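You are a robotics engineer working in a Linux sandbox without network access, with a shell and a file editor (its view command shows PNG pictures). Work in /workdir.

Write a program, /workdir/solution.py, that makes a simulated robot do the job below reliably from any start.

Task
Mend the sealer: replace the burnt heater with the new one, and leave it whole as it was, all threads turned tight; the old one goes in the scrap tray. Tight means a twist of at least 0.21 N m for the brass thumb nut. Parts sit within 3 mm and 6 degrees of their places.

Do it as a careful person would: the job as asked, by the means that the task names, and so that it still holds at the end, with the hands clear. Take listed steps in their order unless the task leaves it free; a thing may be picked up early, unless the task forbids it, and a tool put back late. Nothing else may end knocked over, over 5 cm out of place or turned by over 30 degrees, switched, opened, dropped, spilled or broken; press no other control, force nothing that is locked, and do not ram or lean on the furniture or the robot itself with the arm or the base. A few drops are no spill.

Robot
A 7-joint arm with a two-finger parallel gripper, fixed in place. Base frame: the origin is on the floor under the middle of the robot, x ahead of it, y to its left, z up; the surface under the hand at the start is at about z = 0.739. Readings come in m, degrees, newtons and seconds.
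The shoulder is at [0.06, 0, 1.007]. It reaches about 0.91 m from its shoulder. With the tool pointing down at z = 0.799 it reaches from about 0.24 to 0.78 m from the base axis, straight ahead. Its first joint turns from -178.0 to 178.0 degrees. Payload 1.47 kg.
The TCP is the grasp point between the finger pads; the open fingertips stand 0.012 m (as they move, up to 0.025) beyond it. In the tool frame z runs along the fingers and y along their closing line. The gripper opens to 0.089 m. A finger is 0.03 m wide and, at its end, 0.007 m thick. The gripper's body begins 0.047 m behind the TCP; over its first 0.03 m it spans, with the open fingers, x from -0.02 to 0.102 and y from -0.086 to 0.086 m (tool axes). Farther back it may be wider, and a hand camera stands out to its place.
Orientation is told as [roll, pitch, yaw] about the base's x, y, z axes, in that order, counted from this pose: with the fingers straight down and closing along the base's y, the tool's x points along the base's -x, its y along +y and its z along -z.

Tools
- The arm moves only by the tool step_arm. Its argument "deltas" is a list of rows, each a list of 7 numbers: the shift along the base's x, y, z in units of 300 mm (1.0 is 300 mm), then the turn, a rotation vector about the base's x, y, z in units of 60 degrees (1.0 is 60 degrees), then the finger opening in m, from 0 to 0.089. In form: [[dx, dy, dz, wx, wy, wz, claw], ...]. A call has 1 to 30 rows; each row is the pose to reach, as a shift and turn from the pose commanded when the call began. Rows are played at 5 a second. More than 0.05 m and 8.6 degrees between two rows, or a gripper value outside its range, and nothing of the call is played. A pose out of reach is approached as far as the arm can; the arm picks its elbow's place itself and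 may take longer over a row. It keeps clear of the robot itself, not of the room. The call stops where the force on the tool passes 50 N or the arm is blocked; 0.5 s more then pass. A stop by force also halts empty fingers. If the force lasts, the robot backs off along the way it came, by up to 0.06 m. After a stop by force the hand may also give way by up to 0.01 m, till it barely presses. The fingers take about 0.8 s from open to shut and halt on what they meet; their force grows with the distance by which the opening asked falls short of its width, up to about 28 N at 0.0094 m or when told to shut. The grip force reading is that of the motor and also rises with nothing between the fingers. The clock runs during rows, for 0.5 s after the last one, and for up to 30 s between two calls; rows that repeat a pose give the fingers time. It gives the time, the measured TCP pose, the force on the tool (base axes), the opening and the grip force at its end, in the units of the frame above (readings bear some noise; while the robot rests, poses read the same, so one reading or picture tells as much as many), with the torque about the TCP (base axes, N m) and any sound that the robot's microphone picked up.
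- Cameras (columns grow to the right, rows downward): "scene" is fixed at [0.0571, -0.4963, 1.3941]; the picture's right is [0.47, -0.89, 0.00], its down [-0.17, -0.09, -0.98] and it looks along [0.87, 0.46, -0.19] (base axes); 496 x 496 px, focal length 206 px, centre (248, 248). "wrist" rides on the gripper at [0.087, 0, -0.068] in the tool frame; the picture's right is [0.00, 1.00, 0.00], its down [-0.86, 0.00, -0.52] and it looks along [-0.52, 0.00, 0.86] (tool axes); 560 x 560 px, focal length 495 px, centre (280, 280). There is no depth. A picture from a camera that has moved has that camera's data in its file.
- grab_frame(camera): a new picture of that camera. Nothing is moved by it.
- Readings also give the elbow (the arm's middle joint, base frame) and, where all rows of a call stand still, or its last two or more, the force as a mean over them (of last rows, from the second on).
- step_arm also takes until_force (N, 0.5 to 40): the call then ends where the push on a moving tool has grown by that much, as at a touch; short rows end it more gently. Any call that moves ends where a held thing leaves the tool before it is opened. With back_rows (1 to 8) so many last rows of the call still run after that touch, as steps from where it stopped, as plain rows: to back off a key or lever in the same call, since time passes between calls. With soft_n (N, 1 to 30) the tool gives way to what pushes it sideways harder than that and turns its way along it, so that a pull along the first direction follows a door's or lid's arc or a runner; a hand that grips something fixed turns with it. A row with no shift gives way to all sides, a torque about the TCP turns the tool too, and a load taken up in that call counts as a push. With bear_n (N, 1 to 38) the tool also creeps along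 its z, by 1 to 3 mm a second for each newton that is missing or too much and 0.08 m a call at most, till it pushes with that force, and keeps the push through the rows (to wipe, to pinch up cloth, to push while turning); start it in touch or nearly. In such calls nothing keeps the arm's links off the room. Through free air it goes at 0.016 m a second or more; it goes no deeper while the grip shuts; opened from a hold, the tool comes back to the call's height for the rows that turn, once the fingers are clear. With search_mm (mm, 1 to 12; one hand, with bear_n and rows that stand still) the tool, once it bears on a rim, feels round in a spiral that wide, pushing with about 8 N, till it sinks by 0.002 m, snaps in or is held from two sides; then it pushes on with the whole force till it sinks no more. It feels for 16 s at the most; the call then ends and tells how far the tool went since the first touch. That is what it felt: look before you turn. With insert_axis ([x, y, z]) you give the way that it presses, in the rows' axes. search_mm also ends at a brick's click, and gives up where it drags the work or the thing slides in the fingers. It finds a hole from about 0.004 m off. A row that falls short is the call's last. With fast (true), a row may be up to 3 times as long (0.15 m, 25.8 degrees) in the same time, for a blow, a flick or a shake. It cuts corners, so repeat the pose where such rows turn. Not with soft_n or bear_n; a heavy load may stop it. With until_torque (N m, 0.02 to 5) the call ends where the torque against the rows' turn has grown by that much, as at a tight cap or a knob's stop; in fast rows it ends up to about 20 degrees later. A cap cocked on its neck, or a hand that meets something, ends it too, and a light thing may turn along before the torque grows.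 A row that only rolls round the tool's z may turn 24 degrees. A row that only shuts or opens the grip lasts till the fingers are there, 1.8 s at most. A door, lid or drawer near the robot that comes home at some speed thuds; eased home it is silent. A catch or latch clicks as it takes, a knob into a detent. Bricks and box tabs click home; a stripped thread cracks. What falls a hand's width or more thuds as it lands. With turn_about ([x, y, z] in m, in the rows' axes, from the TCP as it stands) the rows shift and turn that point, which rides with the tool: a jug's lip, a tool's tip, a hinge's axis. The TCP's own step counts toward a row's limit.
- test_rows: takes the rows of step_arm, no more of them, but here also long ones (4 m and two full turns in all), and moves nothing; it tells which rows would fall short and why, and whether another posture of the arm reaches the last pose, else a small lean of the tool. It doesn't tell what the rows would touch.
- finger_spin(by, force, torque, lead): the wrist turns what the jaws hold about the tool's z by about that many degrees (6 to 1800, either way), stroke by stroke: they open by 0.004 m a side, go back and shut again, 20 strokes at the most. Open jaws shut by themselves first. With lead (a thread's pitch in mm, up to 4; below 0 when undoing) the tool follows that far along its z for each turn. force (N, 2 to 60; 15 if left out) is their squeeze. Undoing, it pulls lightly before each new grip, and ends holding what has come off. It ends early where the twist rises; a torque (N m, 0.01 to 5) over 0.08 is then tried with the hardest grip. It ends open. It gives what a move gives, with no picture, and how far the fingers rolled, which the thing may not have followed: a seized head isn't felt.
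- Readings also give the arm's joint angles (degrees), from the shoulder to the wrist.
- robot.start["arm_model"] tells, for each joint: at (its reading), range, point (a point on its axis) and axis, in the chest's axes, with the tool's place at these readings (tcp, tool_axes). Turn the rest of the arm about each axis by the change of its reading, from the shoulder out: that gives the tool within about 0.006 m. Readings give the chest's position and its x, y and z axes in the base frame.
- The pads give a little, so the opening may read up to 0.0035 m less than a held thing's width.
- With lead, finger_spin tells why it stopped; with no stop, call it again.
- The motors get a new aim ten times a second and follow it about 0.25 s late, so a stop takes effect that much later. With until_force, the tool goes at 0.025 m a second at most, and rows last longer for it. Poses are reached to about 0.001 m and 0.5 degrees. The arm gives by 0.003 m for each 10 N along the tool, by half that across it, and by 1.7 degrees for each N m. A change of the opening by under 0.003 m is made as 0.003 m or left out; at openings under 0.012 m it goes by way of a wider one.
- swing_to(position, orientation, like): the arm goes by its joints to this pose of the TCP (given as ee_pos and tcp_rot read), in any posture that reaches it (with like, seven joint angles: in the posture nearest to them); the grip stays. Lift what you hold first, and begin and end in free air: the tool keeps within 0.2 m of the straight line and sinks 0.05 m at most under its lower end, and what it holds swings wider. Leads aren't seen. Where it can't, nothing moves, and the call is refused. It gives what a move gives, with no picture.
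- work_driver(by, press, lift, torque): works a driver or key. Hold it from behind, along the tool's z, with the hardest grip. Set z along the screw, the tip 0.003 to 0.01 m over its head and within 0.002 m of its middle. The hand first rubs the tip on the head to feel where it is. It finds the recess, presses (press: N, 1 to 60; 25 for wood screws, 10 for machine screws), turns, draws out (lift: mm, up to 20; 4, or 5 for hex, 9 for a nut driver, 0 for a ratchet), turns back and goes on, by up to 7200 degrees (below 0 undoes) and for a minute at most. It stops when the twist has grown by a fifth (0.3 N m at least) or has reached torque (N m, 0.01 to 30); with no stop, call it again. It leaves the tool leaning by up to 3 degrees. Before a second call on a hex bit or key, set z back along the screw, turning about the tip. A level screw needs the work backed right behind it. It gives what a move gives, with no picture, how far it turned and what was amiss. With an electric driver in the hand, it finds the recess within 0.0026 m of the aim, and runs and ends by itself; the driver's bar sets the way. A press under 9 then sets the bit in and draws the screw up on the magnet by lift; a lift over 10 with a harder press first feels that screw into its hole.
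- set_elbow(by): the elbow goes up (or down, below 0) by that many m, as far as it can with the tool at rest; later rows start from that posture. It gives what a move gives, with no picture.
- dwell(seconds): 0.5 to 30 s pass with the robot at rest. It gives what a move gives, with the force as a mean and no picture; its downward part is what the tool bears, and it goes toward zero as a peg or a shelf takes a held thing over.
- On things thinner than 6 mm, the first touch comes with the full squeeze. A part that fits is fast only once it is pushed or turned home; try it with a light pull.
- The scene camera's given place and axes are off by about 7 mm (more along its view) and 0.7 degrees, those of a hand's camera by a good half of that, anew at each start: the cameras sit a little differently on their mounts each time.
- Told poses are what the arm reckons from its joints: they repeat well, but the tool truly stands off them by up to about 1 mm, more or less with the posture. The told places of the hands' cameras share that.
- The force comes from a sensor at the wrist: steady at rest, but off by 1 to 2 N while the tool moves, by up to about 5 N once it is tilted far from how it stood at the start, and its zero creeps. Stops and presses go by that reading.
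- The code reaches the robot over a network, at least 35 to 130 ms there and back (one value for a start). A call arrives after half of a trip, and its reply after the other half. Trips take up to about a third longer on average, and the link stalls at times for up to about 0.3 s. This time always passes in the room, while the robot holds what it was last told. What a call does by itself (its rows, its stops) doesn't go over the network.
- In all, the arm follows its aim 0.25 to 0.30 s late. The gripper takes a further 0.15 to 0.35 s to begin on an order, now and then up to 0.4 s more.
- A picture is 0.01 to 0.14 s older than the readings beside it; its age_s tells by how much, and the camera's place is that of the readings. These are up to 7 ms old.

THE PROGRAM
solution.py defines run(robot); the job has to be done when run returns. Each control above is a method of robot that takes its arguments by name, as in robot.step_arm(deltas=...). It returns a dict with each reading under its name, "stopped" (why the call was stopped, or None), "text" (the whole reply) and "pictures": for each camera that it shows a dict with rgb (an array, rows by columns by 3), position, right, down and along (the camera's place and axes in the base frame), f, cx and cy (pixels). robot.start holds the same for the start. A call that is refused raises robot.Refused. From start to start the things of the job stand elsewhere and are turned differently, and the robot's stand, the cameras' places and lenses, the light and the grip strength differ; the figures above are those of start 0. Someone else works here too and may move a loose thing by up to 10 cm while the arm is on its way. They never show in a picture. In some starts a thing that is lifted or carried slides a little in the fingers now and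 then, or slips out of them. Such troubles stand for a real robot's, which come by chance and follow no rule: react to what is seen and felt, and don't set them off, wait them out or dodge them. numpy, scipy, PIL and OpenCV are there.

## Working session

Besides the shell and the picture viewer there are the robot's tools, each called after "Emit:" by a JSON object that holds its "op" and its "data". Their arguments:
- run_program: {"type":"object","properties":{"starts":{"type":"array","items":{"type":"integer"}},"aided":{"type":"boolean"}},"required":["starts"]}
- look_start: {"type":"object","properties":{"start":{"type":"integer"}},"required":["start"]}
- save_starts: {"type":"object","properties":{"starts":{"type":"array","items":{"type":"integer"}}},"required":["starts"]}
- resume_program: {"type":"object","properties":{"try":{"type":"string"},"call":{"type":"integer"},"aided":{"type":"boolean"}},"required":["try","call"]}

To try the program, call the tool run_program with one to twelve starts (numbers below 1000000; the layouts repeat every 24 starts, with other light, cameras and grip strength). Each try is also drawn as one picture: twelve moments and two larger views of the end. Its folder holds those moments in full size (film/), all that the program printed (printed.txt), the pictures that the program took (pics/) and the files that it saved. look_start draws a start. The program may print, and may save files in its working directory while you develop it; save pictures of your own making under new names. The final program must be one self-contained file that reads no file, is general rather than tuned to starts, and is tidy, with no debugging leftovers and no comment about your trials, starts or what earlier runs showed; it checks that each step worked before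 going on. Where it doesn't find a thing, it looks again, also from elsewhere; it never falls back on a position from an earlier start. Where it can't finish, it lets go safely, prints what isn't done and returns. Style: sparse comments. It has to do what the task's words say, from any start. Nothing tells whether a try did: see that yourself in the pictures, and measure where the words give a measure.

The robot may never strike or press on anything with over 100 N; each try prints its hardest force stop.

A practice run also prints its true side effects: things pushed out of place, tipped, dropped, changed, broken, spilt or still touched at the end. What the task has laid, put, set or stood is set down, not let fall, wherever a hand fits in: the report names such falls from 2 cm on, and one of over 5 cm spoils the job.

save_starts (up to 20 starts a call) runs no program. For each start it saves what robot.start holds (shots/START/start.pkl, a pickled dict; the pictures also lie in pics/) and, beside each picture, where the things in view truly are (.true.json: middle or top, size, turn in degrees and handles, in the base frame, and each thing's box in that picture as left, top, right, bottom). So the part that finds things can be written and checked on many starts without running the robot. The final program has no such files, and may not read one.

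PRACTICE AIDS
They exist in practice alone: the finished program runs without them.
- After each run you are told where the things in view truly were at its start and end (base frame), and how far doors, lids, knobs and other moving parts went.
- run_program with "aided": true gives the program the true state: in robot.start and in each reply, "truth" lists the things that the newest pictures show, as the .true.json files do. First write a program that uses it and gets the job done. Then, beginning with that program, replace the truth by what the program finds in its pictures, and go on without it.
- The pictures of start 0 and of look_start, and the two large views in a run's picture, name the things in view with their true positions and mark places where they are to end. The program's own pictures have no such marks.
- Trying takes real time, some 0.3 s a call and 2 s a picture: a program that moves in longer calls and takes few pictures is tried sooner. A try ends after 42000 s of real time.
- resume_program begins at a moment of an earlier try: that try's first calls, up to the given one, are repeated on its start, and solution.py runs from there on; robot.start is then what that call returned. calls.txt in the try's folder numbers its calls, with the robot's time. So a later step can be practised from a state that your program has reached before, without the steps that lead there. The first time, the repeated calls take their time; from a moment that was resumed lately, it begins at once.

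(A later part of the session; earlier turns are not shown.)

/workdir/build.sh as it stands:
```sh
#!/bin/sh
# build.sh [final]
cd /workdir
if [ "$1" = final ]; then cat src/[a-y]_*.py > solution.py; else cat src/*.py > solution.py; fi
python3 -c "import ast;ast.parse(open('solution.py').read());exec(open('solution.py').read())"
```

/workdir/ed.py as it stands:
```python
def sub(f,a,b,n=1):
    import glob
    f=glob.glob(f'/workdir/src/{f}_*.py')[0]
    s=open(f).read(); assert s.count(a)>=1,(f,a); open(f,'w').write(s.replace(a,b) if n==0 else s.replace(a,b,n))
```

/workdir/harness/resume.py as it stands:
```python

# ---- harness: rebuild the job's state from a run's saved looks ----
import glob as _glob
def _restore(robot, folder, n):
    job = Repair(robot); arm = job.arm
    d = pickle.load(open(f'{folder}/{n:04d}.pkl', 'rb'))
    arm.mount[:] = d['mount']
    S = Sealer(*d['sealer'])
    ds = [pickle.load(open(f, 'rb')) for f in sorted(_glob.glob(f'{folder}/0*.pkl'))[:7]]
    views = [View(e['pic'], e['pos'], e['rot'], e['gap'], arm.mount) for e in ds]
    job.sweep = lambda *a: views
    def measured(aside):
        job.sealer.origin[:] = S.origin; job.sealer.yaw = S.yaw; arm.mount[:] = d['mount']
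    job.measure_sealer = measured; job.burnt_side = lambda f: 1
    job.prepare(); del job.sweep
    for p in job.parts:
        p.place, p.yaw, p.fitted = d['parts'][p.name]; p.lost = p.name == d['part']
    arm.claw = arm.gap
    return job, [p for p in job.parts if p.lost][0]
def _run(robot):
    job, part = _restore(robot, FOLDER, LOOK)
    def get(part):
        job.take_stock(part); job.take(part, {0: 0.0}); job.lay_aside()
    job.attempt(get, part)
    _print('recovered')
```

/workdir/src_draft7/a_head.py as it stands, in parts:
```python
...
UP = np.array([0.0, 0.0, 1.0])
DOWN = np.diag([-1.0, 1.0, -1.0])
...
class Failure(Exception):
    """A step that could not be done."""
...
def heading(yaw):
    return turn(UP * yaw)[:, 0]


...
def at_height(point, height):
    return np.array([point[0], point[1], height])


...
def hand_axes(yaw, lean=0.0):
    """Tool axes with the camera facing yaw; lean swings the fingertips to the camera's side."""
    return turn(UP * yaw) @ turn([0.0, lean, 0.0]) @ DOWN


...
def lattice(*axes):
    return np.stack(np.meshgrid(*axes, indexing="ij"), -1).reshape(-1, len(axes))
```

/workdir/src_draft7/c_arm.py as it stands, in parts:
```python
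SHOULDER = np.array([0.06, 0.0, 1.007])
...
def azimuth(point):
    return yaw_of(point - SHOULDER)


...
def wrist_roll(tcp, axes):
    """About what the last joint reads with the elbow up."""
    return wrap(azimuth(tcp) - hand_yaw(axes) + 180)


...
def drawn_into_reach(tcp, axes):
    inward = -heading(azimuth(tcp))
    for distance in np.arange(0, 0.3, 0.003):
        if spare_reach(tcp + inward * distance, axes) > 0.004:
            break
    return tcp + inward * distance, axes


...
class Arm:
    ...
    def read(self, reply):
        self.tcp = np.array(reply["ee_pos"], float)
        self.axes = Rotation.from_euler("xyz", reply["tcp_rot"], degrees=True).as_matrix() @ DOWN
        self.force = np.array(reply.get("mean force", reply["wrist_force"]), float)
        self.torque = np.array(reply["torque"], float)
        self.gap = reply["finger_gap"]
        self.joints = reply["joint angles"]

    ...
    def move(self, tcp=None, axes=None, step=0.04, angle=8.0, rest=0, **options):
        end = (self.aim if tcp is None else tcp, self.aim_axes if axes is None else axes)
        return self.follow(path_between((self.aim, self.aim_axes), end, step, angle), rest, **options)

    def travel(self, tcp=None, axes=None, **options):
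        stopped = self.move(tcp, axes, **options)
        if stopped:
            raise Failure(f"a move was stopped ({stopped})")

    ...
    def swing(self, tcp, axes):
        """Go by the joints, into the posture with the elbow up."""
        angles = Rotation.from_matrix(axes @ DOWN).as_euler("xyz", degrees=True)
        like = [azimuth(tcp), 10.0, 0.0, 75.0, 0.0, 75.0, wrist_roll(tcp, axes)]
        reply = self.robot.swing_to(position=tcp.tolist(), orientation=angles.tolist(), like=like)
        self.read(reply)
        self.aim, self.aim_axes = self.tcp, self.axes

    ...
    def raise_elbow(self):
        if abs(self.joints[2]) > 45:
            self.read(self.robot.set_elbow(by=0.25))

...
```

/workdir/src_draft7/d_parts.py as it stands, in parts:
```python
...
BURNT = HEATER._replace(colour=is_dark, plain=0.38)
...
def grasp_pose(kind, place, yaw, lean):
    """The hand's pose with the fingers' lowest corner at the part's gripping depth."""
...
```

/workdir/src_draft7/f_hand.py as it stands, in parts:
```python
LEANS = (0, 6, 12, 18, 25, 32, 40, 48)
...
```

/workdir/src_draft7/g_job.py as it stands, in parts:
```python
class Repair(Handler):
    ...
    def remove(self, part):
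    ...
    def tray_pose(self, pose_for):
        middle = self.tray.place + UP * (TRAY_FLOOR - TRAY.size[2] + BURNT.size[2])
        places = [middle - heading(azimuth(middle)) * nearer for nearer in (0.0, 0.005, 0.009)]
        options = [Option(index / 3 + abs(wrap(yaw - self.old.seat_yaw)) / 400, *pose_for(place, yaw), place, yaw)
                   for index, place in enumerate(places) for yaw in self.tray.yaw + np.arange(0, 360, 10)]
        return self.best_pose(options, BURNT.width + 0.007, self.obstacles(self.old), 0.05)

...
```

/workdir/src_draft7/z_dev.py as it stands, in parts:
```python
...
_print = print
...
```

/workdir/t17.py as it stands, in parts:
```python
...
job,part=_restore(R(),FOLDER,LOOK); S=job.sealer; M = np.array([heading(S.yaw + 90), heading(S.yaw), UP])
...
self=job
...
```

```bash
cd /workdir && cat ed.py && python3 - <<'EOF'
from ed import sub
sub('c','''        """Go by the joints, into the posture with the elbow up."""
        angles = Rotation.from_matrix(axes @ DOWN).as_euler("xyz", degrees=True)
        like = [azimuth(tcp), 10.0, 0.0, 75.0, 0.0, 75.0, wrist_roll(tcp, axes)]
        reply = self.robot.swing_to(position=tcp.tolist(), orientation=angles.tolist(), like=like)
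        self.read(reply)
        self.aim, self.aim_axes = self.tcp, self.axes
''','''        """Go by the joints into the posture with the elbow up or, where they find no way, in a straight line."""
        angles = Rotation.from_matrix(axes @ DOWN).as_euler("xyz", degrees=True)
        like = [azimuth(tcp), 10.0, 0.0, 75.0, 0.0, 75.0, wrist_roll(tcp, axes)]
        try:
            self.read(self.robot.swing_to(position=tcp.tolist(), orientation=angles.tolist(), like=like))
        except self.robot.Refused:
            self.travel(tcp, axes)
        self.aim, self.aim_axes = self.tcp, self.axes
''')
sub('e','''        tcp, axes = SHOULDER + heading(direction) * 0.47 + UP * 0.08, hand_axes(direction + 180)
        arm.move(*drawn_into_reach(at_height(arm.aim, tcp[2]), arm.aim_axes))
        arm.move(tcp, axes)
        if arm.wound_up or np.linalg.norm(arm.tcp - tcp) > 0.02:
            arm.swing(tcp, axes)
''','''        tcp, axes = SHOULDER + heading(direction) * 0.53 + UP * 0.08, hand_axes(direction + 180)
        arm.move(*drawn_into_reach(at_height(arm.aim, tcp[2]), arm.aim_axes))
        if arm.move(SHOULDER + heading(direction) * 0.47 + UP * 0.2, axes) or arm.wound_up:
            arm.raise_elbow()
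            arm.swing(tcp, axes)
''')
sub('g','''        places = [middle - heading(azimuth(middle)) * nearer for nearer in (0.0, 0.005, 0.009)]
''','''        places = [middle - heading(azimuth(middle)) * nearer + UP * higher
                  for higher, nearer in lattice((0.0, 0.005, 0.009), (0.0, 0.005, 0.009))]
''')
sub('g','''        least = min(costs.values(), default=0.0)
''','''        if not costs:
            self.remove(old)
            raise Failure("the scrap tray is out of reach")
        least = min(costs.values())
''')
EOF
./build.sh; python3 t17.py /workdir/runs/052_start185 236 | head -1
cat > t20.py <<'EOF'
exec(open('t17.py').read().split("poses = ")[0])
import time
p0=job.tray.place.copy(); y0=job.tray.yaw
for r in (0.80,0.85,0.87,0.894,0.90,0.91,0.92):
  for dy in (0,45,90):
    job.tray.place=p0*[r/0.894,r/0.894,1]-UP*0.003; job.tray.yaw=y0+dy
    t=time.time()
    poses = {lean: self.tray_pose(lambda place, yaw: grasp_pose(BURNT, place, yaw, lean)) for lean in LEANS}
    _print(r,dy,{l:(round(float(p.cost),1),round(float(p.place[2]-job.tray.place[2]+.004)*1000)) for l,p in poses.items() if p},round(time.time()-t,1))
EOF
python3 t20.py /workdir/runs/052_start185 236
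```

```text
def sub(f,a,b,n=1):
    import glob
    f=glob.glob(f'/workdir/src/{f}_*.py')[0]
    s=open(f).read(); assert s.count(a)>=1,(f,a); open(f,'w').write(s.replace(a,b) if n==0 else s.replace(a,b,n))
{0: None, 6: None, 12: None, 18: None, 25: None, 32: None, 40: np.float64(5.87), 48: np.float64(5.07)}
0.8 0 {12: (3.1, 0), 18: (2.5, 0), 25: (2.8, 0), 32: (3.2, 0), 40: (4.0, 5), 48: (5.0, 9)} 0.5
0.8 45 {12: (3.6, 0), 18: (2.6, 0), 25: (2.9, 0), 32: (3.4, 0), 40: (4.1, 5), 48: (5.1, 9)} 0.5
0.8 90 {12: (6.2, 0), 18: (4.3, 5), 25: (3.5, 5), 32: (3.7, 5), 40: (4.5, 5), 48: (5.4, 9)} 0.5
0.85 0 {25: (4.2, 0), 32: (3.2, 0), 40: (4.0, 5), 48: (5.0, 9)} 0.3
0.85 45 {25: (5.0, 0), 32: (3.4, 0), 40: (4.1, 5), 48: (5.1, 9)} 0.3
0.85 90 {25: (7.5, 0), 32: (5.6, 0), 40: (6.4, 5), 48: (6.9, 9)} 0.3
0.87 0 {32: (4.6, 0), 40: (4.0, 5), 48: (5.0, 9)} 0.2
0.87 45 {32: (5.3, 5), 40: (4.1, 5), 48: (5.1, 9)} 0.2
0.87 90 {32: (7.8, 0), 40: (6.4, 5), 48: (7.4, 9)} 0.2
0.894 0 {40: (5.9, 5), 48: (5.1, 9)} 0.2
0.894 45 {40: (7.0, 9), 48: (5.6, 9)} 0.2
0.894 90 {48: (8.0, 9)} 0.2
0.9 0 {40: (7.0, 9), 48: (5.7, 9)} 0.2
0.9 45 {40: (8.7, 9), 48: (6.5, 9)} 0.2
0.9 90 {48: (8.9, 9)} 0.2
0.91 0 {48: (7.1, 9)} 0.1
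0.91 45 {48: (8.5, 9)} 0.1
0.91 90 {} 0.1
0.92 0 {} 0.1
0.92 45 {} 0.1
0.92 90 {} 0.1
```

Emit:
{"op": "run_program", "data": {"starts": [185,188,191,192,193,194,195,196,197,198,199,200]}}

```text
start 185: the program ran to its end; ended at 1040 s after 554 calls; force stops 0; side effects: none; picture: runs/053_start185/film.png
truly, at the start (base frame, m): insulating washer middle [0.61, 0.349, 0.777], turned -48.0 degrees; insulating washer middle [0.656, 0.297, 0.777], turned -48.0 degrees; heater middle [0.439, 0.273, 0.743], turned 148.0 degrees; heater middle [0.656, 0.298, 0.793], turned -48.0 degrees; knurled fin wheel middle [0.61, 0.349, 0.818], turned -48.0 degrees; knurled fin wheel middle [0.656, 0.297, 0.818], turned -48.0 degrees; bronze wheel collar middle [0.61, 0.349, 0.837], turned -48.0 degrees; bronze wheel collar middle [0.656, 0.297, 0.837], turned -48.0 degrees; bearing bridge middle [0.633, 0.323, 0.849], turned -48.0 degrees; brass thumb nut middle [0.567, 0.398, 0.862], turned -48.0 degrees; brass thumb nut middle [0.7, 0.249, 0.862], turned -48.0 degrees; burnt heater middle [0.61, 0.349, 0.793], turned -48.0 degrees; scrap tray top [0.534, 0.718, 0.736], turned -48.0 degrees
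truly, at the end (base frame, m): knurled fin wheel middle [0.611, 0.349, 0.818], turned -48.0 degrees; knurled fin wheel middle [0.656, 0.297, 0.818], turned -48.0 degrees; bearing bridge middle [0.634, 0.323, 0.849], turned -48.0 degrees; brass thumb nut middle [0.567, 0.398, 0.862], turned -32.0 degrees; brass thumb nut middle [0.7, 0.249, 0.862], turned -26.0 degrees; burnt heater middle [0.535, 0.718, 0.747], turned 7.0 degrees; scrap tray top [0.534, 0.718, 0.736], turned -48.0 degrees
Trying again: the burnt heater was not set down
The sealer is mended.

start 188: the program ran to its end; ended at 993 s after 522 calls; force stops 0; side effects: none; picture: runs/053_start188/film.png
truly, at the start (base frame, m): insulating washer middle [0.624, 0.277, 0.776], turned -50.0 degrees; insulating washer middle [0.669, 0.224, 0.776], turned -50.0 degrees; heater middle [0.474, 0.42, 0.742], turned -54.0 degrees; heater middle [0.669, 0.224, 0.792], turned -50.0 degrees; knurled fin wheel middle [0.624, 0.277, 0.816], turned -50.0 degrees; knurled fin wheel middle [0.669, 0.224, 0.816], turned -50.0 degrees; bronze wheel collar middle [0.624, 0.277, 0.836], turned -50.0 degrees; bronze wheel collar middle [0.669, 0.224, 0.836], turned -50.0 degrees; bearing bridge middle [0.646, 0.25, 0.848], turned -50.0 degrees; brass thumb nut middle [0.581, 0.327, 0.86], turned -50.0 degrees; brass thumb nut middle [0.711, 0.174, 0.86], turned -50.0 degrees; burnt heater middle [0.624, 0.277, 0.792], turned -50.0 degrees; scrap tray top [0.557, 0.648, 0.735], turned -50.0 degrees
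truly, at the end (base frame, m): knurled fin wheel middle [0.624, 0.277, 0.816], turned -50.0 degrees; knurled fin wheel middle [0.669, 0.224, 0.816], turned -50.0 degrees; bearing bridge middle [0.647, 0.25, 0.848], turned -50.0 degrees; brass thumb nut middle [0.581, 0.327, 0.86], turned -30.0 degrees; brass thumb nut middle [0.711, 0.174, 0.86], turned -30.0 degrees; burnt heater middle [0.557, 0.647, 0.746], turned 41.0 degrees; scrap tray top [0.557, 0.648, 0.735], turned -50.0 degrees
The sealer is mended.

start 191: the program ran to its end; ended at 993 s after 532 calls; force stops 0; side effects: none; picture: runs/053_start191/film.png
truly, at the start (base frame, m): insulating washer middle [0.624, 0.236, 0.794], turned -58.0 degrees; insulating washer middle [0.661, 0.177, 0.794], turned -58.0 degrees; heater middle [0.53, 0.397, 0.76], turned -115.0 degrees; heater middle [0.661, 0.177, 0.81], turned -58.0 degrees; knurled fin wheel middle [0.624, 0.236, 0.835], turned -58.0 degrees; knurled fin wheel middle [0.661, 0.177, 0.835], turned -58.0 degrees; bronze wheel collar middle [0.624, 0.236, 0.854], turned -58.0 degrees; bronze wheel collar middle [0.661, 0.177, 0.854], turned -58.0 degrees; bearing bridge middle [0.643, 0.206, 0.866], turned -58.0 degrees; brass thumb nut middle [0.589, 0.291, 0.879], turned -58.0 degrees; brass thumb nut middle [0.696, 0.122, 0.879], turned -58.0 degrees; burnt heater middle [0.624, 0.236, 0.81], turned -58.0 degrees; scrap tray top [0.612, 0.612, 0.753], turned -58.0 degrees
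truly, at the end (base frame, m): knurled fin wheel middle [0.624, 0.236, 0.835], turned -58.0 degrees; knurled fin wheel middle [0.661, 0.177, 0.835], turned -58.0 degrees; bearing bridge middle [0.643, 0.207, 0.866], turned -58.0 degrees; brass thumb nut middle [0.589, 0.291, 0.879], turned -42.0 degrees; brass thumb nut middle [0.696, 0.122, 0.879], turned -36.0 degrees; burnt heater middle [0.611, 0.612, 0.764], turned 27.0 degrees; scrap tray top [0.612, 0.612, 0.753], turned -58.0 degrees
The sealer is mended.

start 192: the program ran to its end; ended at 1221 s after 571 calls; force stops 0; side effects: none; picture: runs/053_start192/film.png
truly, at the start (base frame, m): heater middle [0.598, -0.412, 0.76], turned -92.0 degrees; knurled fin wheel middle [0.438, -0.527, 0.834], turned -122.0 degrees; knurled fin wheel middle [0.402, -0.585, 0.834], turned -122.0 degrees; bearing bridge middle [0.42, -0.556, 0.866], turned -122.0 degrees; brass thumb nut middle [0.473, -0.471, 0.878], turned -122.0 degrees; brass thumb nut middle [0.367, -0.641, 0.878], turned -122.0 degrees; scrap tray top [0.771, -0.35, 0.753], turned -122.0 degrees
truly, at the end (base frame, m): knurled fin wheel middle [0.438, -0.526, 0.834], turned -122.0 degrees; knurled fin wheel middle [0.402, -0.585, 0.834], turned -122.0 degrees; bearing bridge middle [0.42, -0.555, 0.866], turned -122.0 degrees; brass thumb nut middle [0.473, -0.471, 0.878], turned -98.0 degrees; brass thumb nut middle [0.367, -0.641, 0.878], turned -55.0 degrees; burnt heater middle [0.771, -0.35, 0.764], turned -42.0 degrees; scrap tray top [0.771, -0.35, 0.753], turned -122.0 degrees
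Trying again: the right thumb nut slid in the fingers
The sealer is mended.

start 193: the program ran to its end; ended at 1029 s after 545 calls; force stops 0; side effects: none; picture: runs/053_start193/film.png
truly, at the start (base frame, m): heater middle [0.363, -0.384, 0.742], turned -130.0 degrees; knurled fin wheel middle [0.44, -0.472, 0.817], turned -131.0 degrees; knurled fin wheel middle [0.394, -0.524, 0.817], turned -131.0 degrees; bearing bridge middle [0.417, -0.498, 0.848], turned -131.0 degrees; brass thumb nut middle [0.483, -0.423, 0.861], turned -131.0 degrees; brass thumb nut middle [0.351, -0.573, 0.861], turned -131.0 degrees; scrap tray top [0.798, -0.354, 0.735], turned -131.0 degrees
truly, at the end (base frame, m): knurled fin wheel middle [0.44, -0.472, 0.817], turned -132.0 degrees; knurled fin wheel middle [0.394, -0.524, 0.817], turned -131.0 degrees; bearing bridge middle [0.417, -0.498, 0.848], turned -131.0 degrees; brass thumb nut middle [0.483, -0.423, 0.861], turned -119.0 degrees; brass thumb nut middle [0.351, -0.573, 0.861], turned -109.0 degrees; burnt heater middle [0.798, -0.354, 0.746], turned -12.0 degrees; scrap tray top [0.798, -0.354, 0.735], turned -131.0 degrees
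Trying again: the collar slid in the fingers
The sealer is mended.

start 194: the program ran to its end; ended at 1039 s after 560 calls; force stops 0; side effects: none; picture: runs/053_start194/film.png
truly, at the start (base frame, m): insulating washer middle [0.592, 0.368, 0.793], turned -41.0 degrees; insulating washer middle [0.644, 0.323, 0.793], turned -41.0 degrees; heater middle [0.297, 0.494, 0.759], turned -172.0 degrees; heater middle [0.644, 0.323, 0.809], turned -41.0 degrees; knurled fin wheel middle [0.592, 0.368, 0.833], turned -41.0 degrees; knurled fin wheel middle [0.644, 0.323, 0.833], turned -41.0 degrees; bronze wheel collar middle [0.592, 0.368, 0.853], turned -41.0 degrees; bronze wheel collar middle [0.644, 0.323, 0.853], turned -41.0 degrees; bearing bridge middle [0.618, 0.346, 0.865], turned -41.0 degrees; brass thumb nut middle [0.542, 0.411, 0.877], turned -41.0 degrees; brass thumb nut middle [0.694, 0.281, 0.877], turned -41.0 degrees; burnt heater middle [0.592, 0.368, 0.809], turned -41.0 degrees; scrap tray top [0.469, 0.725, 0.752], turned -41.0 degrees
truly, at the end (base frame, m): knurled fin wheel middle [0.592, 0.368, 0.833], turned -41.0 degrees; knurled fin wheel middle [0.644, 0.323, 0.833], turned -41.0 degrees; bearing bridge middle [0.618, 0.346, 0.865], turned -41.0 degrees; brass thumb nut middle [0.542, 0.411, 0.877], turned -22.0 degrees; brass thumb nut middle [0.694, 0.281, 0.877], turned -22.0 degrees; burnt heater middle [0.465, 0.72, 0.763], turned 74.0 degrees; scrap tray top [0.469, 0.725, 0.752], turned -41.0 degrees
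Trying again: the wheel is not where it was
Trying again: the wheel slid in the fingers
The sealer is mended.

start 195: the program ran to its end; ended at 1075 s after 563 calls; force stops 1, the hardest at 50 N; side effects: none; picture: runs/053_start195/film.png
truly, at the start (base frame, m): insulating washer middle [0.672, -0.195, 0.79], turned -89.0 degrees; heater middle [0.607, 0.042, 0.756], turned 150.0 degrees; heater middle [0.672, -0.194, 0.806], turned -89.0 degrees; knurled fin wheel middle [0.671, -0.126, 0.83], turned -89.0 degrees; knurled fin wheel middle [0.672, -0.195, 0.83], turned -89.0 degrees; bearing bridge middle [0.671, -0.16, 0.862], turned -89.0 degrees; brass thumb nut middle [0.67, -0.06, 0.874], turned -89.0 degrees; brass thumb nut middle [0.672, -0.26, 0.874], turned -89.0 degrees; burnt heater middle [0.671, -0.125, 0.806], turned -89.0 degrees; scrap tray top [0.858, 0.202, 0.749], turned -89.0 degrees
truly, at the end (base frame, m): insulating washer middle [0.671, -0.126, 0.79], turned -89.0 degrees; insulating washer middle [0.672, -0.195, 0.79], turned -89.0 degrees; heater middle [0.671, -0.126, 0.806], turned 152.0 degrees; heater middle [0.672, -0.194, 0.806], turned -89.0 degrees; knurled fin wheel middle [0.671, -0.126, 0.83], turned -90.0 degrees; knurled fin wheel middle [0.672, -0.195, 0.83], turned -89.0 degrees; bearing bridge middle [0.671, -0.16, 0.862], turned -89.0 degrees; brass thumb nut middle [0.67, -0.06, 0.874], turned -9.0 degrees; brass thumb nut middle [0.672, -0.26, 0.874], turned -68.0 degrees; burnt heater middle [0.855, 0.201, 0.76], turned 0.0 degrees; scrap tray top [0.858, 0.202, 0.749], turned -89.0 degrees
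Trying again: the new heater is not where it was
Trying again: a move was stopped (stopped in row 5: the held thing left the tool; the commanded pose is now th
Trying again: a move was stopped (stopped in row 3: the force on the tool passed its limit at 50 N (the readin
Trying again: a move was stopped (stopped in row 5: the held thing left the tool; the commanded pose is now th
The sealer is mended.

start 196: the program ran to its end; ended at 1023 s after 531 calls; force stops 0; side effects: none; picture: runs/053_start196/film.png
truly, at the start (base frame, m): insulating washer middle [0.646, -0.144, 0.783], turned -86.0 degrees; insulating washer middle [0.651, -0.213, 0.783], turned -86.0 degrees; heater middle [0.515, 0.101, 0.749], turned 56.0 degrees; heater middle [0.651, -0.213, 0.799], turned -86.0 degrees; knurled fin wheel middle [0.646, -0.144, 0.824], turned -86.0 degrees; knurled fin wheel middle [0.651, -0.213, 0.824], turned -86.0 degrees; bearing bridge middle [0.648, -0.179, 0.855], turned -86.0 degrees; brass thumb nut middle [0.641, -0.079, 0.868], turned -86.0 degrees; brass thumb nut middle [0.656, -0.278, 0.868], turned -86.0 degrees; burnt heater middle [0.646, -0.144, 0.799], turned -86.0 degrees; scrap tray top [0.81, 0.195, 0.742], turned -86.0 degrees
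truly, at the end (base frame, m): insulating washer middle [0.645, -0.144, 0.783], turned -86.0 degrees; insulating washer middle [0.651, -0.213, 0.783], turned -86.0 degrees; heater middle [0.646, -0.144, 0.799], turned 71.0 degrees; heater middle [0.651, -0.213, 0.799], turned -86.0 degrees; knurled fin wheel middle [0.645, -0.144, 0.824], turned -85.0 degrees; knurled fin wheel middle [0.651, -0.213, 0.824], turned -86.0 degrees; bearing bridge middle [0.648, -0.179, 0.855], turned -86.0 degrees; brass thumb nut middle [0.641, -0.079, 0.868], turned -65.0 degrees; brass thumb nut middle [0.656, -0.278, 0.868], turned -68.0 degrees; burnt heater middle [0.811, 0.194, 0.753], turned 4.0 degrees; scrap tray top [0.81, 0.195, 0.742], turned -86.0 degrees
The sealer is mended.

start 197: the program ran to its end; ended at 1169 s after 578 calls; force stops 0; side effects: none; picture: runs/053_start197/film.png
truly, at the start (base frame, m): insulating washer middle [0.669, 0.274, 0.791], turned -45.0 degrees; insulating washer middle [0.718, 0.226, 0.791], turned -45.0 degrees; heater middle [0.563, 0.244, 0.757], turned -91.0 degrees; heater middle [0.718, 0.226, 0.807], turned -45.0 degrees; knurled fin wheel middle [0.669, 0.274, 0.832], turned -45.0 degrees; knurled fin wheel middle [0.718, 0.226, 0.832], turned -45.0 degrees; bronze wheel collar middle [0.669, 0.274, 0.851], turned -45.0 degrees; bronze wheel collar middle [0.718, 0.226, 0.851], turned -45.0 degrees; bearing bridge middle [0.694, 0.25, 0.863], turned -45.0 degrees; brass thumb nut middle [0.622, 0.32, 0.876], turned -45.0 degrees; brass thumb nut middle [0.765, 0.18, 0.876], turned -45.0 degrees; burnt heater middle [0.669, 0.274, 0.807], turned -45.0 degrees; scrap tray top [0.497, 0.41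, 0.75], turned -170.0 degrees
truly, at the end (base frame, m): knurled fin wheel middle [0.669, 0.274, 0.832], turned -44.0 degrees; knurled fin wheel middle [0.718, 0.226, 0.832], turned -45.0 degrees; bearing bridge middle [0.694, 0.25, 0.863], turned -45.0 degrees; brass thumb nut middle [0.622, 0.32, 0.876], turned -25.0 degrees; brass thumb nut middle [0.765, 0.18, 0.876], turned -60.0 degrees; burnt heater middle [0.498, 0.406, 0.761], turned -50.0 degrees; scrap tray top [0.497, 0.41, 0.75], turned -170.0 degrees
The sealer is mended.

start 198: the program ran to its end; ended at 970 s after 525 calls; force stops 0; side effects: none; picture: runs/053_start198/film.png
truly, at the start (base frame, m): insulating washer middle [0.65, -0.224, 0.795], turned -91.0 degrees; heater middle [0.712, -0.06, 0.761], turned -22.0 degrees; knurled fin wheel middle [0.65, -0.224, 0.835], turned -91.0 degrees; knurled fin wheel middle [0.649, -0.293, 0.835], turned -91.0 degrees; bronze wheel collar middle [0.65, -0.224, 0.855], turned -91.0 degrees; bearing bridge middle [0.649, -0.258, 0.867], turned -91.0 degrees; brass thumb nut middle [0.651, -0.158, 0.879], turned -91.0 degrees; brass thumb nut middle [0.648, -0.358, 0.879], turned -91.0 degrees; burnt heater middle [0.65, -0.224, 0.811], turned -91.0 degrees; scrap tray top [0.844, 0.099, 0.754], turned -91.0 degrees
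truly, at the end (base frame, m): knurled fin wheel middle [0.65, -0.224, 0.835], turned -91.0 degrees; knurled fin wheel middle [0.649, -0.293, 0.835], turned -91.0 degrees; bearing bridge middle [0.649, -0.259, 0.867], turned -91.0 degrees; brass thumb nut middle [0.651, -0.158, 0.879], turned -66.0 degrees; brass thumb nut middle [0.648, -0.358, 0.879], turned -73.0 degrees; burnt heater middle [0.844, 0.1, 0.765], turned -11.0 degrees; scrap tray top [0.844, 0.099, 0.754], turned -91.0 degrees
The sealer is mended.

start 199: the program ran to its end; ended at 1201 s after 544 calls; force stops 0; side effects: none; picture: runs/053_start199/film.png
truly, at the start (base frame, m): heater middle [0.666, -0.046, 0.746], turned -3.0 degrees; knurled fin wheel middle [0.629, -0.311, 0.821], turned -99.0 degrees; knurled fin wheel middle [0.618, -0.379, 0.821], turned -99.0 degrees; bearing bridge middle [0.623, -0.345, 0.852], turned -99.0 degrees; brass thumb nut middle [0.639, -0.247, 0.865], turned -99.0 degrees; brass thumb nut middle [0.608, -0.444, 0.865], turned -99.0 degrees; scrap tray top [0.866, -0.019, 0.739], turned -99.0 degrees
truly, at the end (base frame, m): knurled fin wheel middle [0.629, -0.311, 0.821], turned -100.0 degrees; knurled fin wheel middle [0.618, -0.379, 0.821], turned -99.0 degrees; bearing bridge middle [0.623, -0.346, 0.852], turned -99.0 degrees; brass thumb nut middle [0.639, -0.247, 0.865], turned -77.0 degrees; brass thumb nut middle [0.608, -0.444, 0.865], turned -46.0 degrees; burnt heater middle [0.867, -0.018, 0.75], turned 1.0 degrees; scrap tray top [0.866, -0.019, 0.739], turned -99.0 degrees
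Trying again: the collar is not where it was
The sealer is mended.

start 200: the program ran to its end; ended at 1022 s after 530 calls; force stops 0; side effects: none; picture: runs/053_start200/film.png
truly, at the start (base frame, m): insulating washer middle [0.264, -0.597, 0.786], turned -143.0 degrees; insulating washer middle [0.209, -0.639, 0.786], turned -143.0 degrees; heater middle [0.238, -0.472, 0.752], turned 96.0 degrees; heater middle [0.209, -0.639, 0.802], turned -143.0 degrees; knurled fin wheel middle [0.264, -0.597, 0.826], turned -143.0 degrees; knurled fin wheel middle [0.209, -0.639, 0.826], turned -143.0 degrees; bronze wheel collar middle [0.264, -0.597, 0.846], turned -143.0 degrees; bearing bridge middle [0.236, -0.618, 0.858], turned -143.0 degrees; brass thumb nut middle [0.316, -0.557, 0.87], turned -143.0 degrees; brass thumb nut middle [0.157, -0.679, 0.87], turned -143.0 degrees; burnt heater middle [0.264, -0.597, 0.802], turned -143.0 degrees; scrap tray top [0.638, -0.551, 0.745], turned -143.0 degrees
truly, at the end (base frame, m): knurled fin wheel middle [0.264, -0.597, 0.826], turned -141.0 degrees; knurled fin wheel middle [0.209, -0.639, 0.826], turned -143.0 degrees; bearing bridge middle [0.236, -0.618, 0.858], turned -143.0 degrees; brass thumb nut middle [0.316, -0.557, 0.87], turned -120.0 degrees; brass thumb nut middle [0.157, -0.679, 0.87], turned -125.0 degrees; burnt heater middle [0.638, -0.551, 0.756], turned -63.0 degrees; scrap tray top [0.638, -0.551, 0.745], turned -143.0 degrees
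The sealer is mended.
```

```bash
cd /workdir; n=$(grep -n "PRINT Trying again: the new heater is not" runs/053_start195/log.txt | cut -d: -f1); awk -v n=$n 'NR>=n+8 && NR<=n+95' runs/053_start195/log.txt | cut -c1-215
```

```text
263 t507 fit.take.pick_up.reach_down p240.0,-126.1,28.8 r-0.1,0.2,90.8 F0.7,0.1,-0.6 T-0.11,0.00,0.00 g70.8 q-9,23,19,124,-13,35,108  
264 t508 fit.take.pick_up.close_on.jaws p239.9,-126.0,29.0 r-0.1,0.2,90.8 F0.7,-0.9,-0.2 T-0.15,-0.06,-0.01 g54.5 q-9,23,19,124,-13,35,108  
265 LOOK fit.take.pick_up.sight new heater
   FIND 0.73 [ 0.1  1.1 -0. ] y0.0
266 t510 fit.take.pick_up.travel p240.0,-126.2,58.8 r-0.1,0.2,90.8 F0.5,-0.2,-2.3 T-0.08,-0.02,0.00 g54.5 q-10,19,20,124,-10,39,106  
267 t514 fit.slide_on.go_over p34.3,-0.1,165.3 r-0.3,0.4,90.7 F0.1,0.0,-2.6 T-0.02,0.00,0.00 g54.5 q-22,33,14,82,-8,66,83  
268 LOOK fit.slide_on.check_hold.has_slid new heater
   FIND 0.67 [ 0.3  0.7 -0. ] y0.0
269 t515 fit.slide_on.travel p34.9,-0.7,154.5 r-0.3,0.4,90.7 F0.1,-0.1,-2.3 T-0.03,0.00,0.00 g54.5 q-22,34,13,83,-8,64,83  
270 t522 fit.slide_on p34.9,-0.5,119.2 r-0.3,0.4,90.7 F0.1,0.1,-2.3 T-0.02,0.00,0.00 g54.5 q-21,36,13,85,-9,60,83  
271 t528 fit.slide_on p34.6,0.0,83.7 r-0.3,0.4,90.7 F-0.1,0.5,-2.3 T0.02,0.01,0.01 g54.5 q-21,38,12,87,-9,55,83  
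272 t530 fit.slide_on p34.6,0.4,79.0 r-0.2,0.3,90.7 F0.9,-2.3,5.0 T0.01,0.26,0.02 g54.5 q-21,39,12,87,-9,55,83  
273 t533 fit.let_go.jaws p34.6,0.3,79.1 r-0.3,0.3,90.7 F0.3,0.2,-0.5 T-0.05,0.05,0.01 g68.0 q-20,39,12,87,-9,55,83  
274 t535 fit.check_seated.rise.travel p34.8,-0.6,177.8 r-0.3,0.3,90.7 F0.0,-0.1,-0.7 T0.00,-0.01,0.00 g68.0 q-20,32,12,80,-7,68,82  
275 t536 fit.check_seated.jaws p34.9,-0.6,177.9 r-0.3,0.3,90.7 F0.1,0.0,-0.7 T-0.02,0.00,0.00 g88.8 q-20,32,12,80,-7,68,82  
276 LOOK fit.check_seated new heater
   FIND 0.56 [ 0.2 -0.   0. ] y0.0
277 t540 fit.take.pick_up.go_over p300.0,-0.6,98.9 r-0.2,0.3,90.7 F0.3,-0.1,-0.6 T-0.05,-0.01,0.00 g88.8 q2,38,15,86,-11,58,109  
278 LOOK fit.take.pick_up.sight wheel
   FIND 0.75 [-0.8  0.5 -0. ] y31.0 | 0.27 [24.7 -9.4  0.2] y19.1
279 t541 fit.take.pick_up.reach_down.travel p301.2,-1.1,64.1 r-0.1,0.1,91.1 F0.0,-0.2,-0.8 T-0.01,-0.02,-0.01 g52.0 q1,41,16,87,-13,54,110  
280 t543 fit.take.pick_up.reach_down p300.5,-0.8,38.7 r-0.1,0.1,91.1 F-0.1,0.1,-0.5 T0.02,0.02,0.00 g52.0 q1,43,15,88,-14,51,110  
281 t545 fit.take.pick_up.close_on.jaws p300.6,-0.8,39.2 r-0.2,0.1,91.1 F0.3,0.6,-0.6 T0.03,-0.03,-0.01 g36.0 q1,43,15,88,-14,51,110  
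282 LOOK fit.take.pick_up.sight wheel
   FIND 0.66 [ 0.4  0.8 -0. ] y30.7
283 t547 fit.take.pick_up.travel p300.6,-0.7,68.4 r-0.1,0.1,91.1 F0.2,0.0,-4.5 T-0.03,-0.01,-0.01 g36.0 q1,40,16,87,-13,54,109  
284 t550 fit.slide_on.go_over p34.3,-1.2,174.6 r-0.4,0.2,91.1 F0.3,-0.1,-4.6 T-0.04,-0.01,-0.01 g36.0 q-19,32,11,81,-6,67,81  
285 LOOK fit.slide_on.check_hold.has_slid wheel
   FIND 0.66 [-0.1 -0.   0. ] y31.4
286 t552 fit.slide_on.travel p34.4,-0.7,165.1 r-0.4,0.2,91.1 F0.2,-0.1,-4.2 T-0.04,-0.01,-0.01 g36.0 q-19,33,10,82,-6,65,81  
287 t558 fit.slide_on p34.6,-0.1,129.7 r-0.5,0.2,91.1 F0.2,-0.2,-4.4 T-0.02,-0.03,0.00 g36.0 q-21,35,12,85,-8,61,82  
288 t563 fit.slide_on p34.7,0.0,111.2 r-0.4,0.2,91.1 F0.6,0.4,-2.2 T-0.08,0.03,0.01 g36.0 q-20,36,12,86,-8,58,82  stopped in row 20: the force on the tool changed by as much as
289 t564 fit.let_go.jaws p34.7,0.0,111.2 r-0.4,0.2,91.1 F0.4,0.0,-0.3 T-0.06,0.00,0.00 g50.4 q-20,36,12,86,-8,58,82  
290 t566 fit.check_seated.rise.travel p34.8,-0.2,177.9 r-0.4,0.2,91.1 F0.3,0.1,-0.3 T-0.04,0.02,0.00 g50.4 q-20,32,11,81,-7,67,81  
291 t568 fit.check_seated.jaws p34.7,-0.2,177.9 r-0.4,0.2,91.1 F0.1,0.1,-0.4 T-0.03,0.02,0.00 g88.8 q-20,32,11,81,-7,67,81  
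292 LOOK fit.check_seated wheel
   FIND 0.56 [-0.2  0.1 -0. ] y29.5
293 t571 fit.take.pick_up.go_over p200.3,-180.7,86.5 r0.0,0.0,90.6 F0.1,-0.1,-0.5 T-0.02,-0.02,0.01 g88.8 q-12,5,18,136,-2,39,96  
294 LOOK fit.take.pick_up.sight collar
   FIND 0.77 [-0.3  0.1  0. ] y0.0
295 t573 fit.take.pick_up.reach_down.travel p200.7,-180.5,51.5 r0.1,0.0,90.5 F0.2,0.0,0.0 T-0.03,0.00,0.01 g48.0 q-12,10,17,137,-5,34,98  
296 t575 fit.take.pick_up.reach_down p199.9,-180.5,26.5 r0.1,0.0,90.5 F0.4,-0.1,-0.3 T-0.06,-0.02,0.00 g48.0 q-11,14,15,137,-8,30,100  
297 t577 fit.take.pick_up.close_on.jaws p200.0,-180.5,26.8 r0.1,0.0,90.5 F0.3,0.0,0.0 T-0.06,0.02,0.01 g31.6 q-11,14,15,137,-8,30,100  
298 LOOK fit.take.pick_up.sight collar
   FIND 0.57 [0.7 0.6 0. ] y0.0
299 t578 fit.take.pick_up.travel p199.9,-180.7,56.1 r0.1,0.0,90.5 F-0.1,-0.2,-1.2 T0.01,-0.02,0.00 g31.6 q-11,10,16,137,-5,34,98  
300 t580 fit.slide_on.go_over p200.7,-180.4,185.8 r0.0,0.0,90.6 F0.6,0.2,-0.3 T-0.09,0.03,0.01 g0.0 q-12,-5,16,129,2,56,93 heard: thud stopped in row 5: the held thing left the tool; the commanded 
301 t581 back_off p200.6,-180.5,185.5 r0.1,0.0,90.5 F0.8,-0.2,-0.4 T-0.13,-0.05,0.02 g0.0 q-12,-5,16,129,2,56,93  
302 t582 back_off p200.6,-180.5,185.4 r0.1,0.0,90.5 F0.4,0.2,-0.4 T-0.07,0.03,0.02 g0.0 q-12,-5,16,129,2,56,93  
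PRINT Trying again: a move was stopped (stopped in row 5: the held thing left the tool; the commanded pose is now the measured one)
303 t586 fit.take_stock.find_again.locate.search.look_at.go_over p204.8,-119.9,213.4 r-0.2,5.1,-174.9 F0.5,0.2,-0.5 T-0.07,0.03,0.00 g88.4 q-9,1,14,119,-0,55,0  
304 LOOK fit.take_stock.find_again.locate.search.look_at collar
   FIND 0.81 [-109.6   -2.4   -9.8] y0.0 | 0.65 [30.1 87.   2.4] y0.0
305 t591 fit.take.pick_up.go_over p197.5,-287.1,87.1 r0.0,-0.2,90.6 F0.2,0.3,-0.4 T-0.04,0.05,0.00 g88.4 q-15,-15,22,157,10,38,88  
306 LOOK fit.take.pick_up.sight collar
   FIND 0.80 [-0.4 -0.   0. ] y0.0
307 t592 fit.take.pick_up.reach_down.travel p198.0,-287.0,51.8 r0.0,-0.2,90.6 F0.4,0.0,-0.5 T-0.06,0.00,0.00 g48.4 q-16,-8,24,158,7,29,90  
308 t594 fit.take.pick_up.reach_down p197.9,-286.8,26.8 r0.0,-0.2,90.6 F0.3,0.0,-0.3 T-0.06,0.01,0.00 g48.4 q-17,-2,24,159,3,23,93  
309 t596 fit.take.pick_up.close_on.jaws p197.9,-287.0,26.8 r0.0,-0.2,90.6 F0.3,-0.1,-0.2 T-0.07,0.03,0.00 g31.6 q-17,-2,24,159,3,23,93  
310 LOOK fit.take.pick_up.sight collar
   FIND 0.59 [ 0.2  0.  -0. ] y0.0
311 t597 fit.take.pick_up.travel p198.1,-287.5,57.3 r-0.1,-0.2,90.6 F0.2,0.2,-1.0 T-0.04,0.02,0.00 g31.6 q-16,-10,23,158,8,31,90  
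312 t601 fit.slide_on.go_over p34.1,-0.2,162.9 r-0.1,-0.2,90.6 F-0.1,0.1,-1.0 T0.01,0.02,0.01 g31.6 q-21,34,13,81,-8,66,82  
313 LOOK fit.slide_on.check_hold.has_slid collar
   FIND 0.61 [ 0.2  0.5 -0. ] y0.0
314 t602 fit.slide_on.travel p34.5,-0.2,153.0 r0.0,-0.2,90.6 F0.1,0.2,-0.7 T-0.03,0.04,0.00 g31.6 q-21,34,13,82,-8,65,82  
315 t609 fit.slide_on p34.5,0.6,125.9 r0.0,-0.2,90.6 F0.2,0.1,0.0 T-0.03,0.00,0.01 g31.6 q-22,36,14,84,-9,61,83  stopped in row 27: the force on the tool changed by as much as
316 t610 fit.let_go.jaws p34.5,0.5,125.8 r0.0,-0.2,90.6 F0.5,-0.1,-0.5 T-0.08,-0.01,0.00 g45.6 q-22,36,14,84,-9,61,83  
317 t612 fit.check_seated.rise.travel p35.1,-0.5,178.2 r-0.1,-0.2,90.6 F0.1,0.1,-0.5 T-0.01,0.02,-0.01 g45.6 q-22,33,14,80,-8,68,82  
318 t614 fit.check_seated.jaws p35.0,-0.5,178.2 r-0.1,-0.2,90.6 F0.2,-0.2,-0.8 T-0.02,-0.04,-0.01 g88.8 q-22,33,14,80,-8,68,82  
319 LOOK fit.check_seated collar
   FIND 0.68 [ 0.2 -0.2 -0. ] y0.0
320 t617 fit.take.pick_up.go_over p-59.5,-180.9,86.1 r0.0,-0.2,90.6 F0.1,-0.1,0.1 T-0.02,-0.02,0.01 g88.8 q-35,14,8,124,-2,42,64  
321 LOOK fit.take.pick_up.sight bridge
   FIND 0.79 [-0.6  0.3  0. ] y90.8 | 0.26 [-29.1 -27.8   0.1] y90.7
322 t620 fit.take.pick_up.reach_down.travel p-58.9,-181.1,51.4 r0.0,-0.2,90.6 F0.4,0.2,-0.4 T-0.06,0.02,0.01 g44.0 q-36,18,9,125,-4,37,65  
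323 t622 fit.take.pick_up.reach_down p-58.9,-180.7,25.8 r0.0,-0.2,90.7 F0.2,-0.1,-0.5 T-0.03,-0.03,0.01 g44.0 q-36,22,9,125,-5,34,66  
324 t624 fit.take.pick_up.close_on.jaws p-58.8,-180.9,25.9 r0.0,-0.2,90.7 F0.4,-0.6,-0.5 T-0.01,-0.05,0.03 g28.1 q-36,22,9,125,-5,34,66  
325 LOOK fit.take.pick_up.sight bridge
   FIND 0.52 [-0.2  0.6  0. ] y90.8
326 t625 fit.take.pick_up.travel p-58.9,-180.6,56.7 r0.0,-0.2,90.7 F0.4,-0.4,-2.0 T-0.06,-0.07,0.01 g28.1 q-36,18,9,125,-4,38,65  
327 t628 fit.slide_on.go_over p0.0,-0.9,178.4 r0.0,-0.3,90.7 F0.0,-0.3,-1.9 T0.01,-0.02,0.00 g28.1 q-24,35,13,77,-8,70,79  
328 LOOK fit.slide_on.check_hold.has_slid bridge
   FIND 0.42 [-0.3  0.2  0. ] y90.8
329 t630 fit.slide_on.travel p0.0,-0.5,168.7 r0.0,-0.2,90.7 F0.1,-0.2,-1.9 T-0.02,-0.04,0.01 g28.1 q-24,35,13,78,-8,68,79  
330 t637 fit.slide_on p0.6,0.2,138.1 r-0.1,-0.2,90.7 F0.4,-1.0,3.5 T-0.04,0.03,0.01 g28.1 q-24,37,12,80,-8,64,79  
331 t638 fit.slide_on p0.6,0.2,138.1 r-0.1,-0.2,90.7 F-0.1,-1.1,5.8 T0.02,0.09,0.03 g28.1 q-24,37,12,80,-8,64,79  
332 t640 fit.let_go.jaws p0.6,0.2,138.1 r0.0,-0.2,90.7 F0.2,0.2,-0.2 T-0.04,0.03,0.01 g41.6 q-24,37,12,80,-8,64,79  
```

```bash
cd /workdir && grep -n -B16 -A3 "PRINT Trying" runs/053_start185/log.txt | cut -c1-215; grep "scrap.set_down " runs/053_start185/log.txt | cut -c1-215
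```

```text
373-240 LOOK scrap.take.pick_up.sight burnt heater
374-   FIND 0.57 [-0.1  0.5 -0.1] y0.0
375-241 t443 scrap.take.pick_up.travel p245.1,-208.0,58.6 r-0.3,48.0,176.7 F-0.1,-0.3,-1.5 T0.03,0.02,0.04 g54.8 q61,16,11,139,-83,49,145  
376-242 t447 scrap.go_over p357.5,180.0,161.3 r-0.8,48.0,-128.6 F0.3,-0.5,-1.6 T-0.01,-0.05,-0.04 g54.8 q41,65,29,55,-58,22,38  
377-243 LOOK scrap.sight scrap tray
378-   FIND 0.27 [ 0.6 -1.   0.7] y132.0
379-244 t450 scrap.go_over p359.7,180.2,80.9 r-0.8,48.0,-128.6 F0.7,-0.6,-1.6 T-0.03,-0.07,-0.07 g54.8 q44,73,23,50,-60,16,42  
380-245 LOOK scrap.check_hold.has_slid burnt heater
381-   FIND 0.72 [-0.  -0.3 -0. ] y0.0
382-246 t453 scrap.set_down.go_over p359.1,180.9,81.9 r-0.8,48.0,-128.6 F0.5,-0.5,-1.7 T-0.01,-0.05,-0.04 g54.8 q45,73,21,50,-58,15,41  
383-247 LOOK scrap.set_down.has_slid burnt heater
384-   FIND 0.72 [-0.  -0.4 -0. ] y0.0
385-248 t455 scrap.set_down p359.3,181.0,47.5 r-0.8,48.0,-128.6 F0.3,-0.5,-1.6 T-0.01,-0.05,-0.04 g54.8 q46,78,20,46,-57,13,42  
386-249 t460 scrap.set_down p359.5,181.2,32.2 r-0.6,48.0,-128.6 F0.6,-1.0,2.3 T-0.11,-0.11,-0.08 g54.8 q47,81,19,44,-57,13,41  
387-250 t460 back_off p359.5,181.2,32.2 r-0.6,48.0,-128.5 F0.8,-0.5,2.6 T-0.10,-0.12,-0.08 g54.8 q47,81,19,44,-57,13,41  
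388-251 t462 back_off p359.4,180.5,79.8 r-0.8,47.9,-128.7 F0.7,-0.7,-1.6 T-0.01,-0.09,-0.08 g54.8 q44,74,23,50,-60,16,42  
389:PRINT Trying again: the burnt heater was not set down
390-252 t467 scrap.take_stock.lay_aside.set_down.go_over p209.3,-220.8,68.4 r-0.9,48.0,131.4 F-0.1,-0.6,-1.7 T0.06,-0.02,0.08 g54.8 q63,26,8,120,-47,72,150  
391-253 LOOK scrap.take_stock.lay_aside.set_down.has_slid burnt heater
392-   FIND 0.59 [-0.2  0.1 -0.2] y0.0
248 t455 scrap.set_down p359.3,181.0,47.5 r-0.8,48.0,-128.6 F0.3,-0.5,-1.6 T-0.01,-0.05,-0.04 g54.8 q46,78,20,46,-57,13,42  
249 t460 scrap.set_down p359.5,181.2,32.2 r-0.6,48.0,-128.6 F0.6,-1.0,2.3 T-0.11,-0.11,-0.08 g54.8 q47,81,19,44,-57,13,41  
273 t505 scrap.set_down p357.5,181.6,44.7 r0.1,47.8,-128.2 F0.7,-0.6,-1.4 T-0.04,-0.06,-0.07 g54.8 q46,79,22,45,-61,15,42  
274 t510 scrap.set_down p356.8,181.9,31.2 r0.1,47.9,-128.2 F0.6,-0.3,0.5 T0.09,-0.10,-0.06 g54.8 q46,81,21,43,-60,14,42  stopped in row 18: the force on the tool changed by as much as
```

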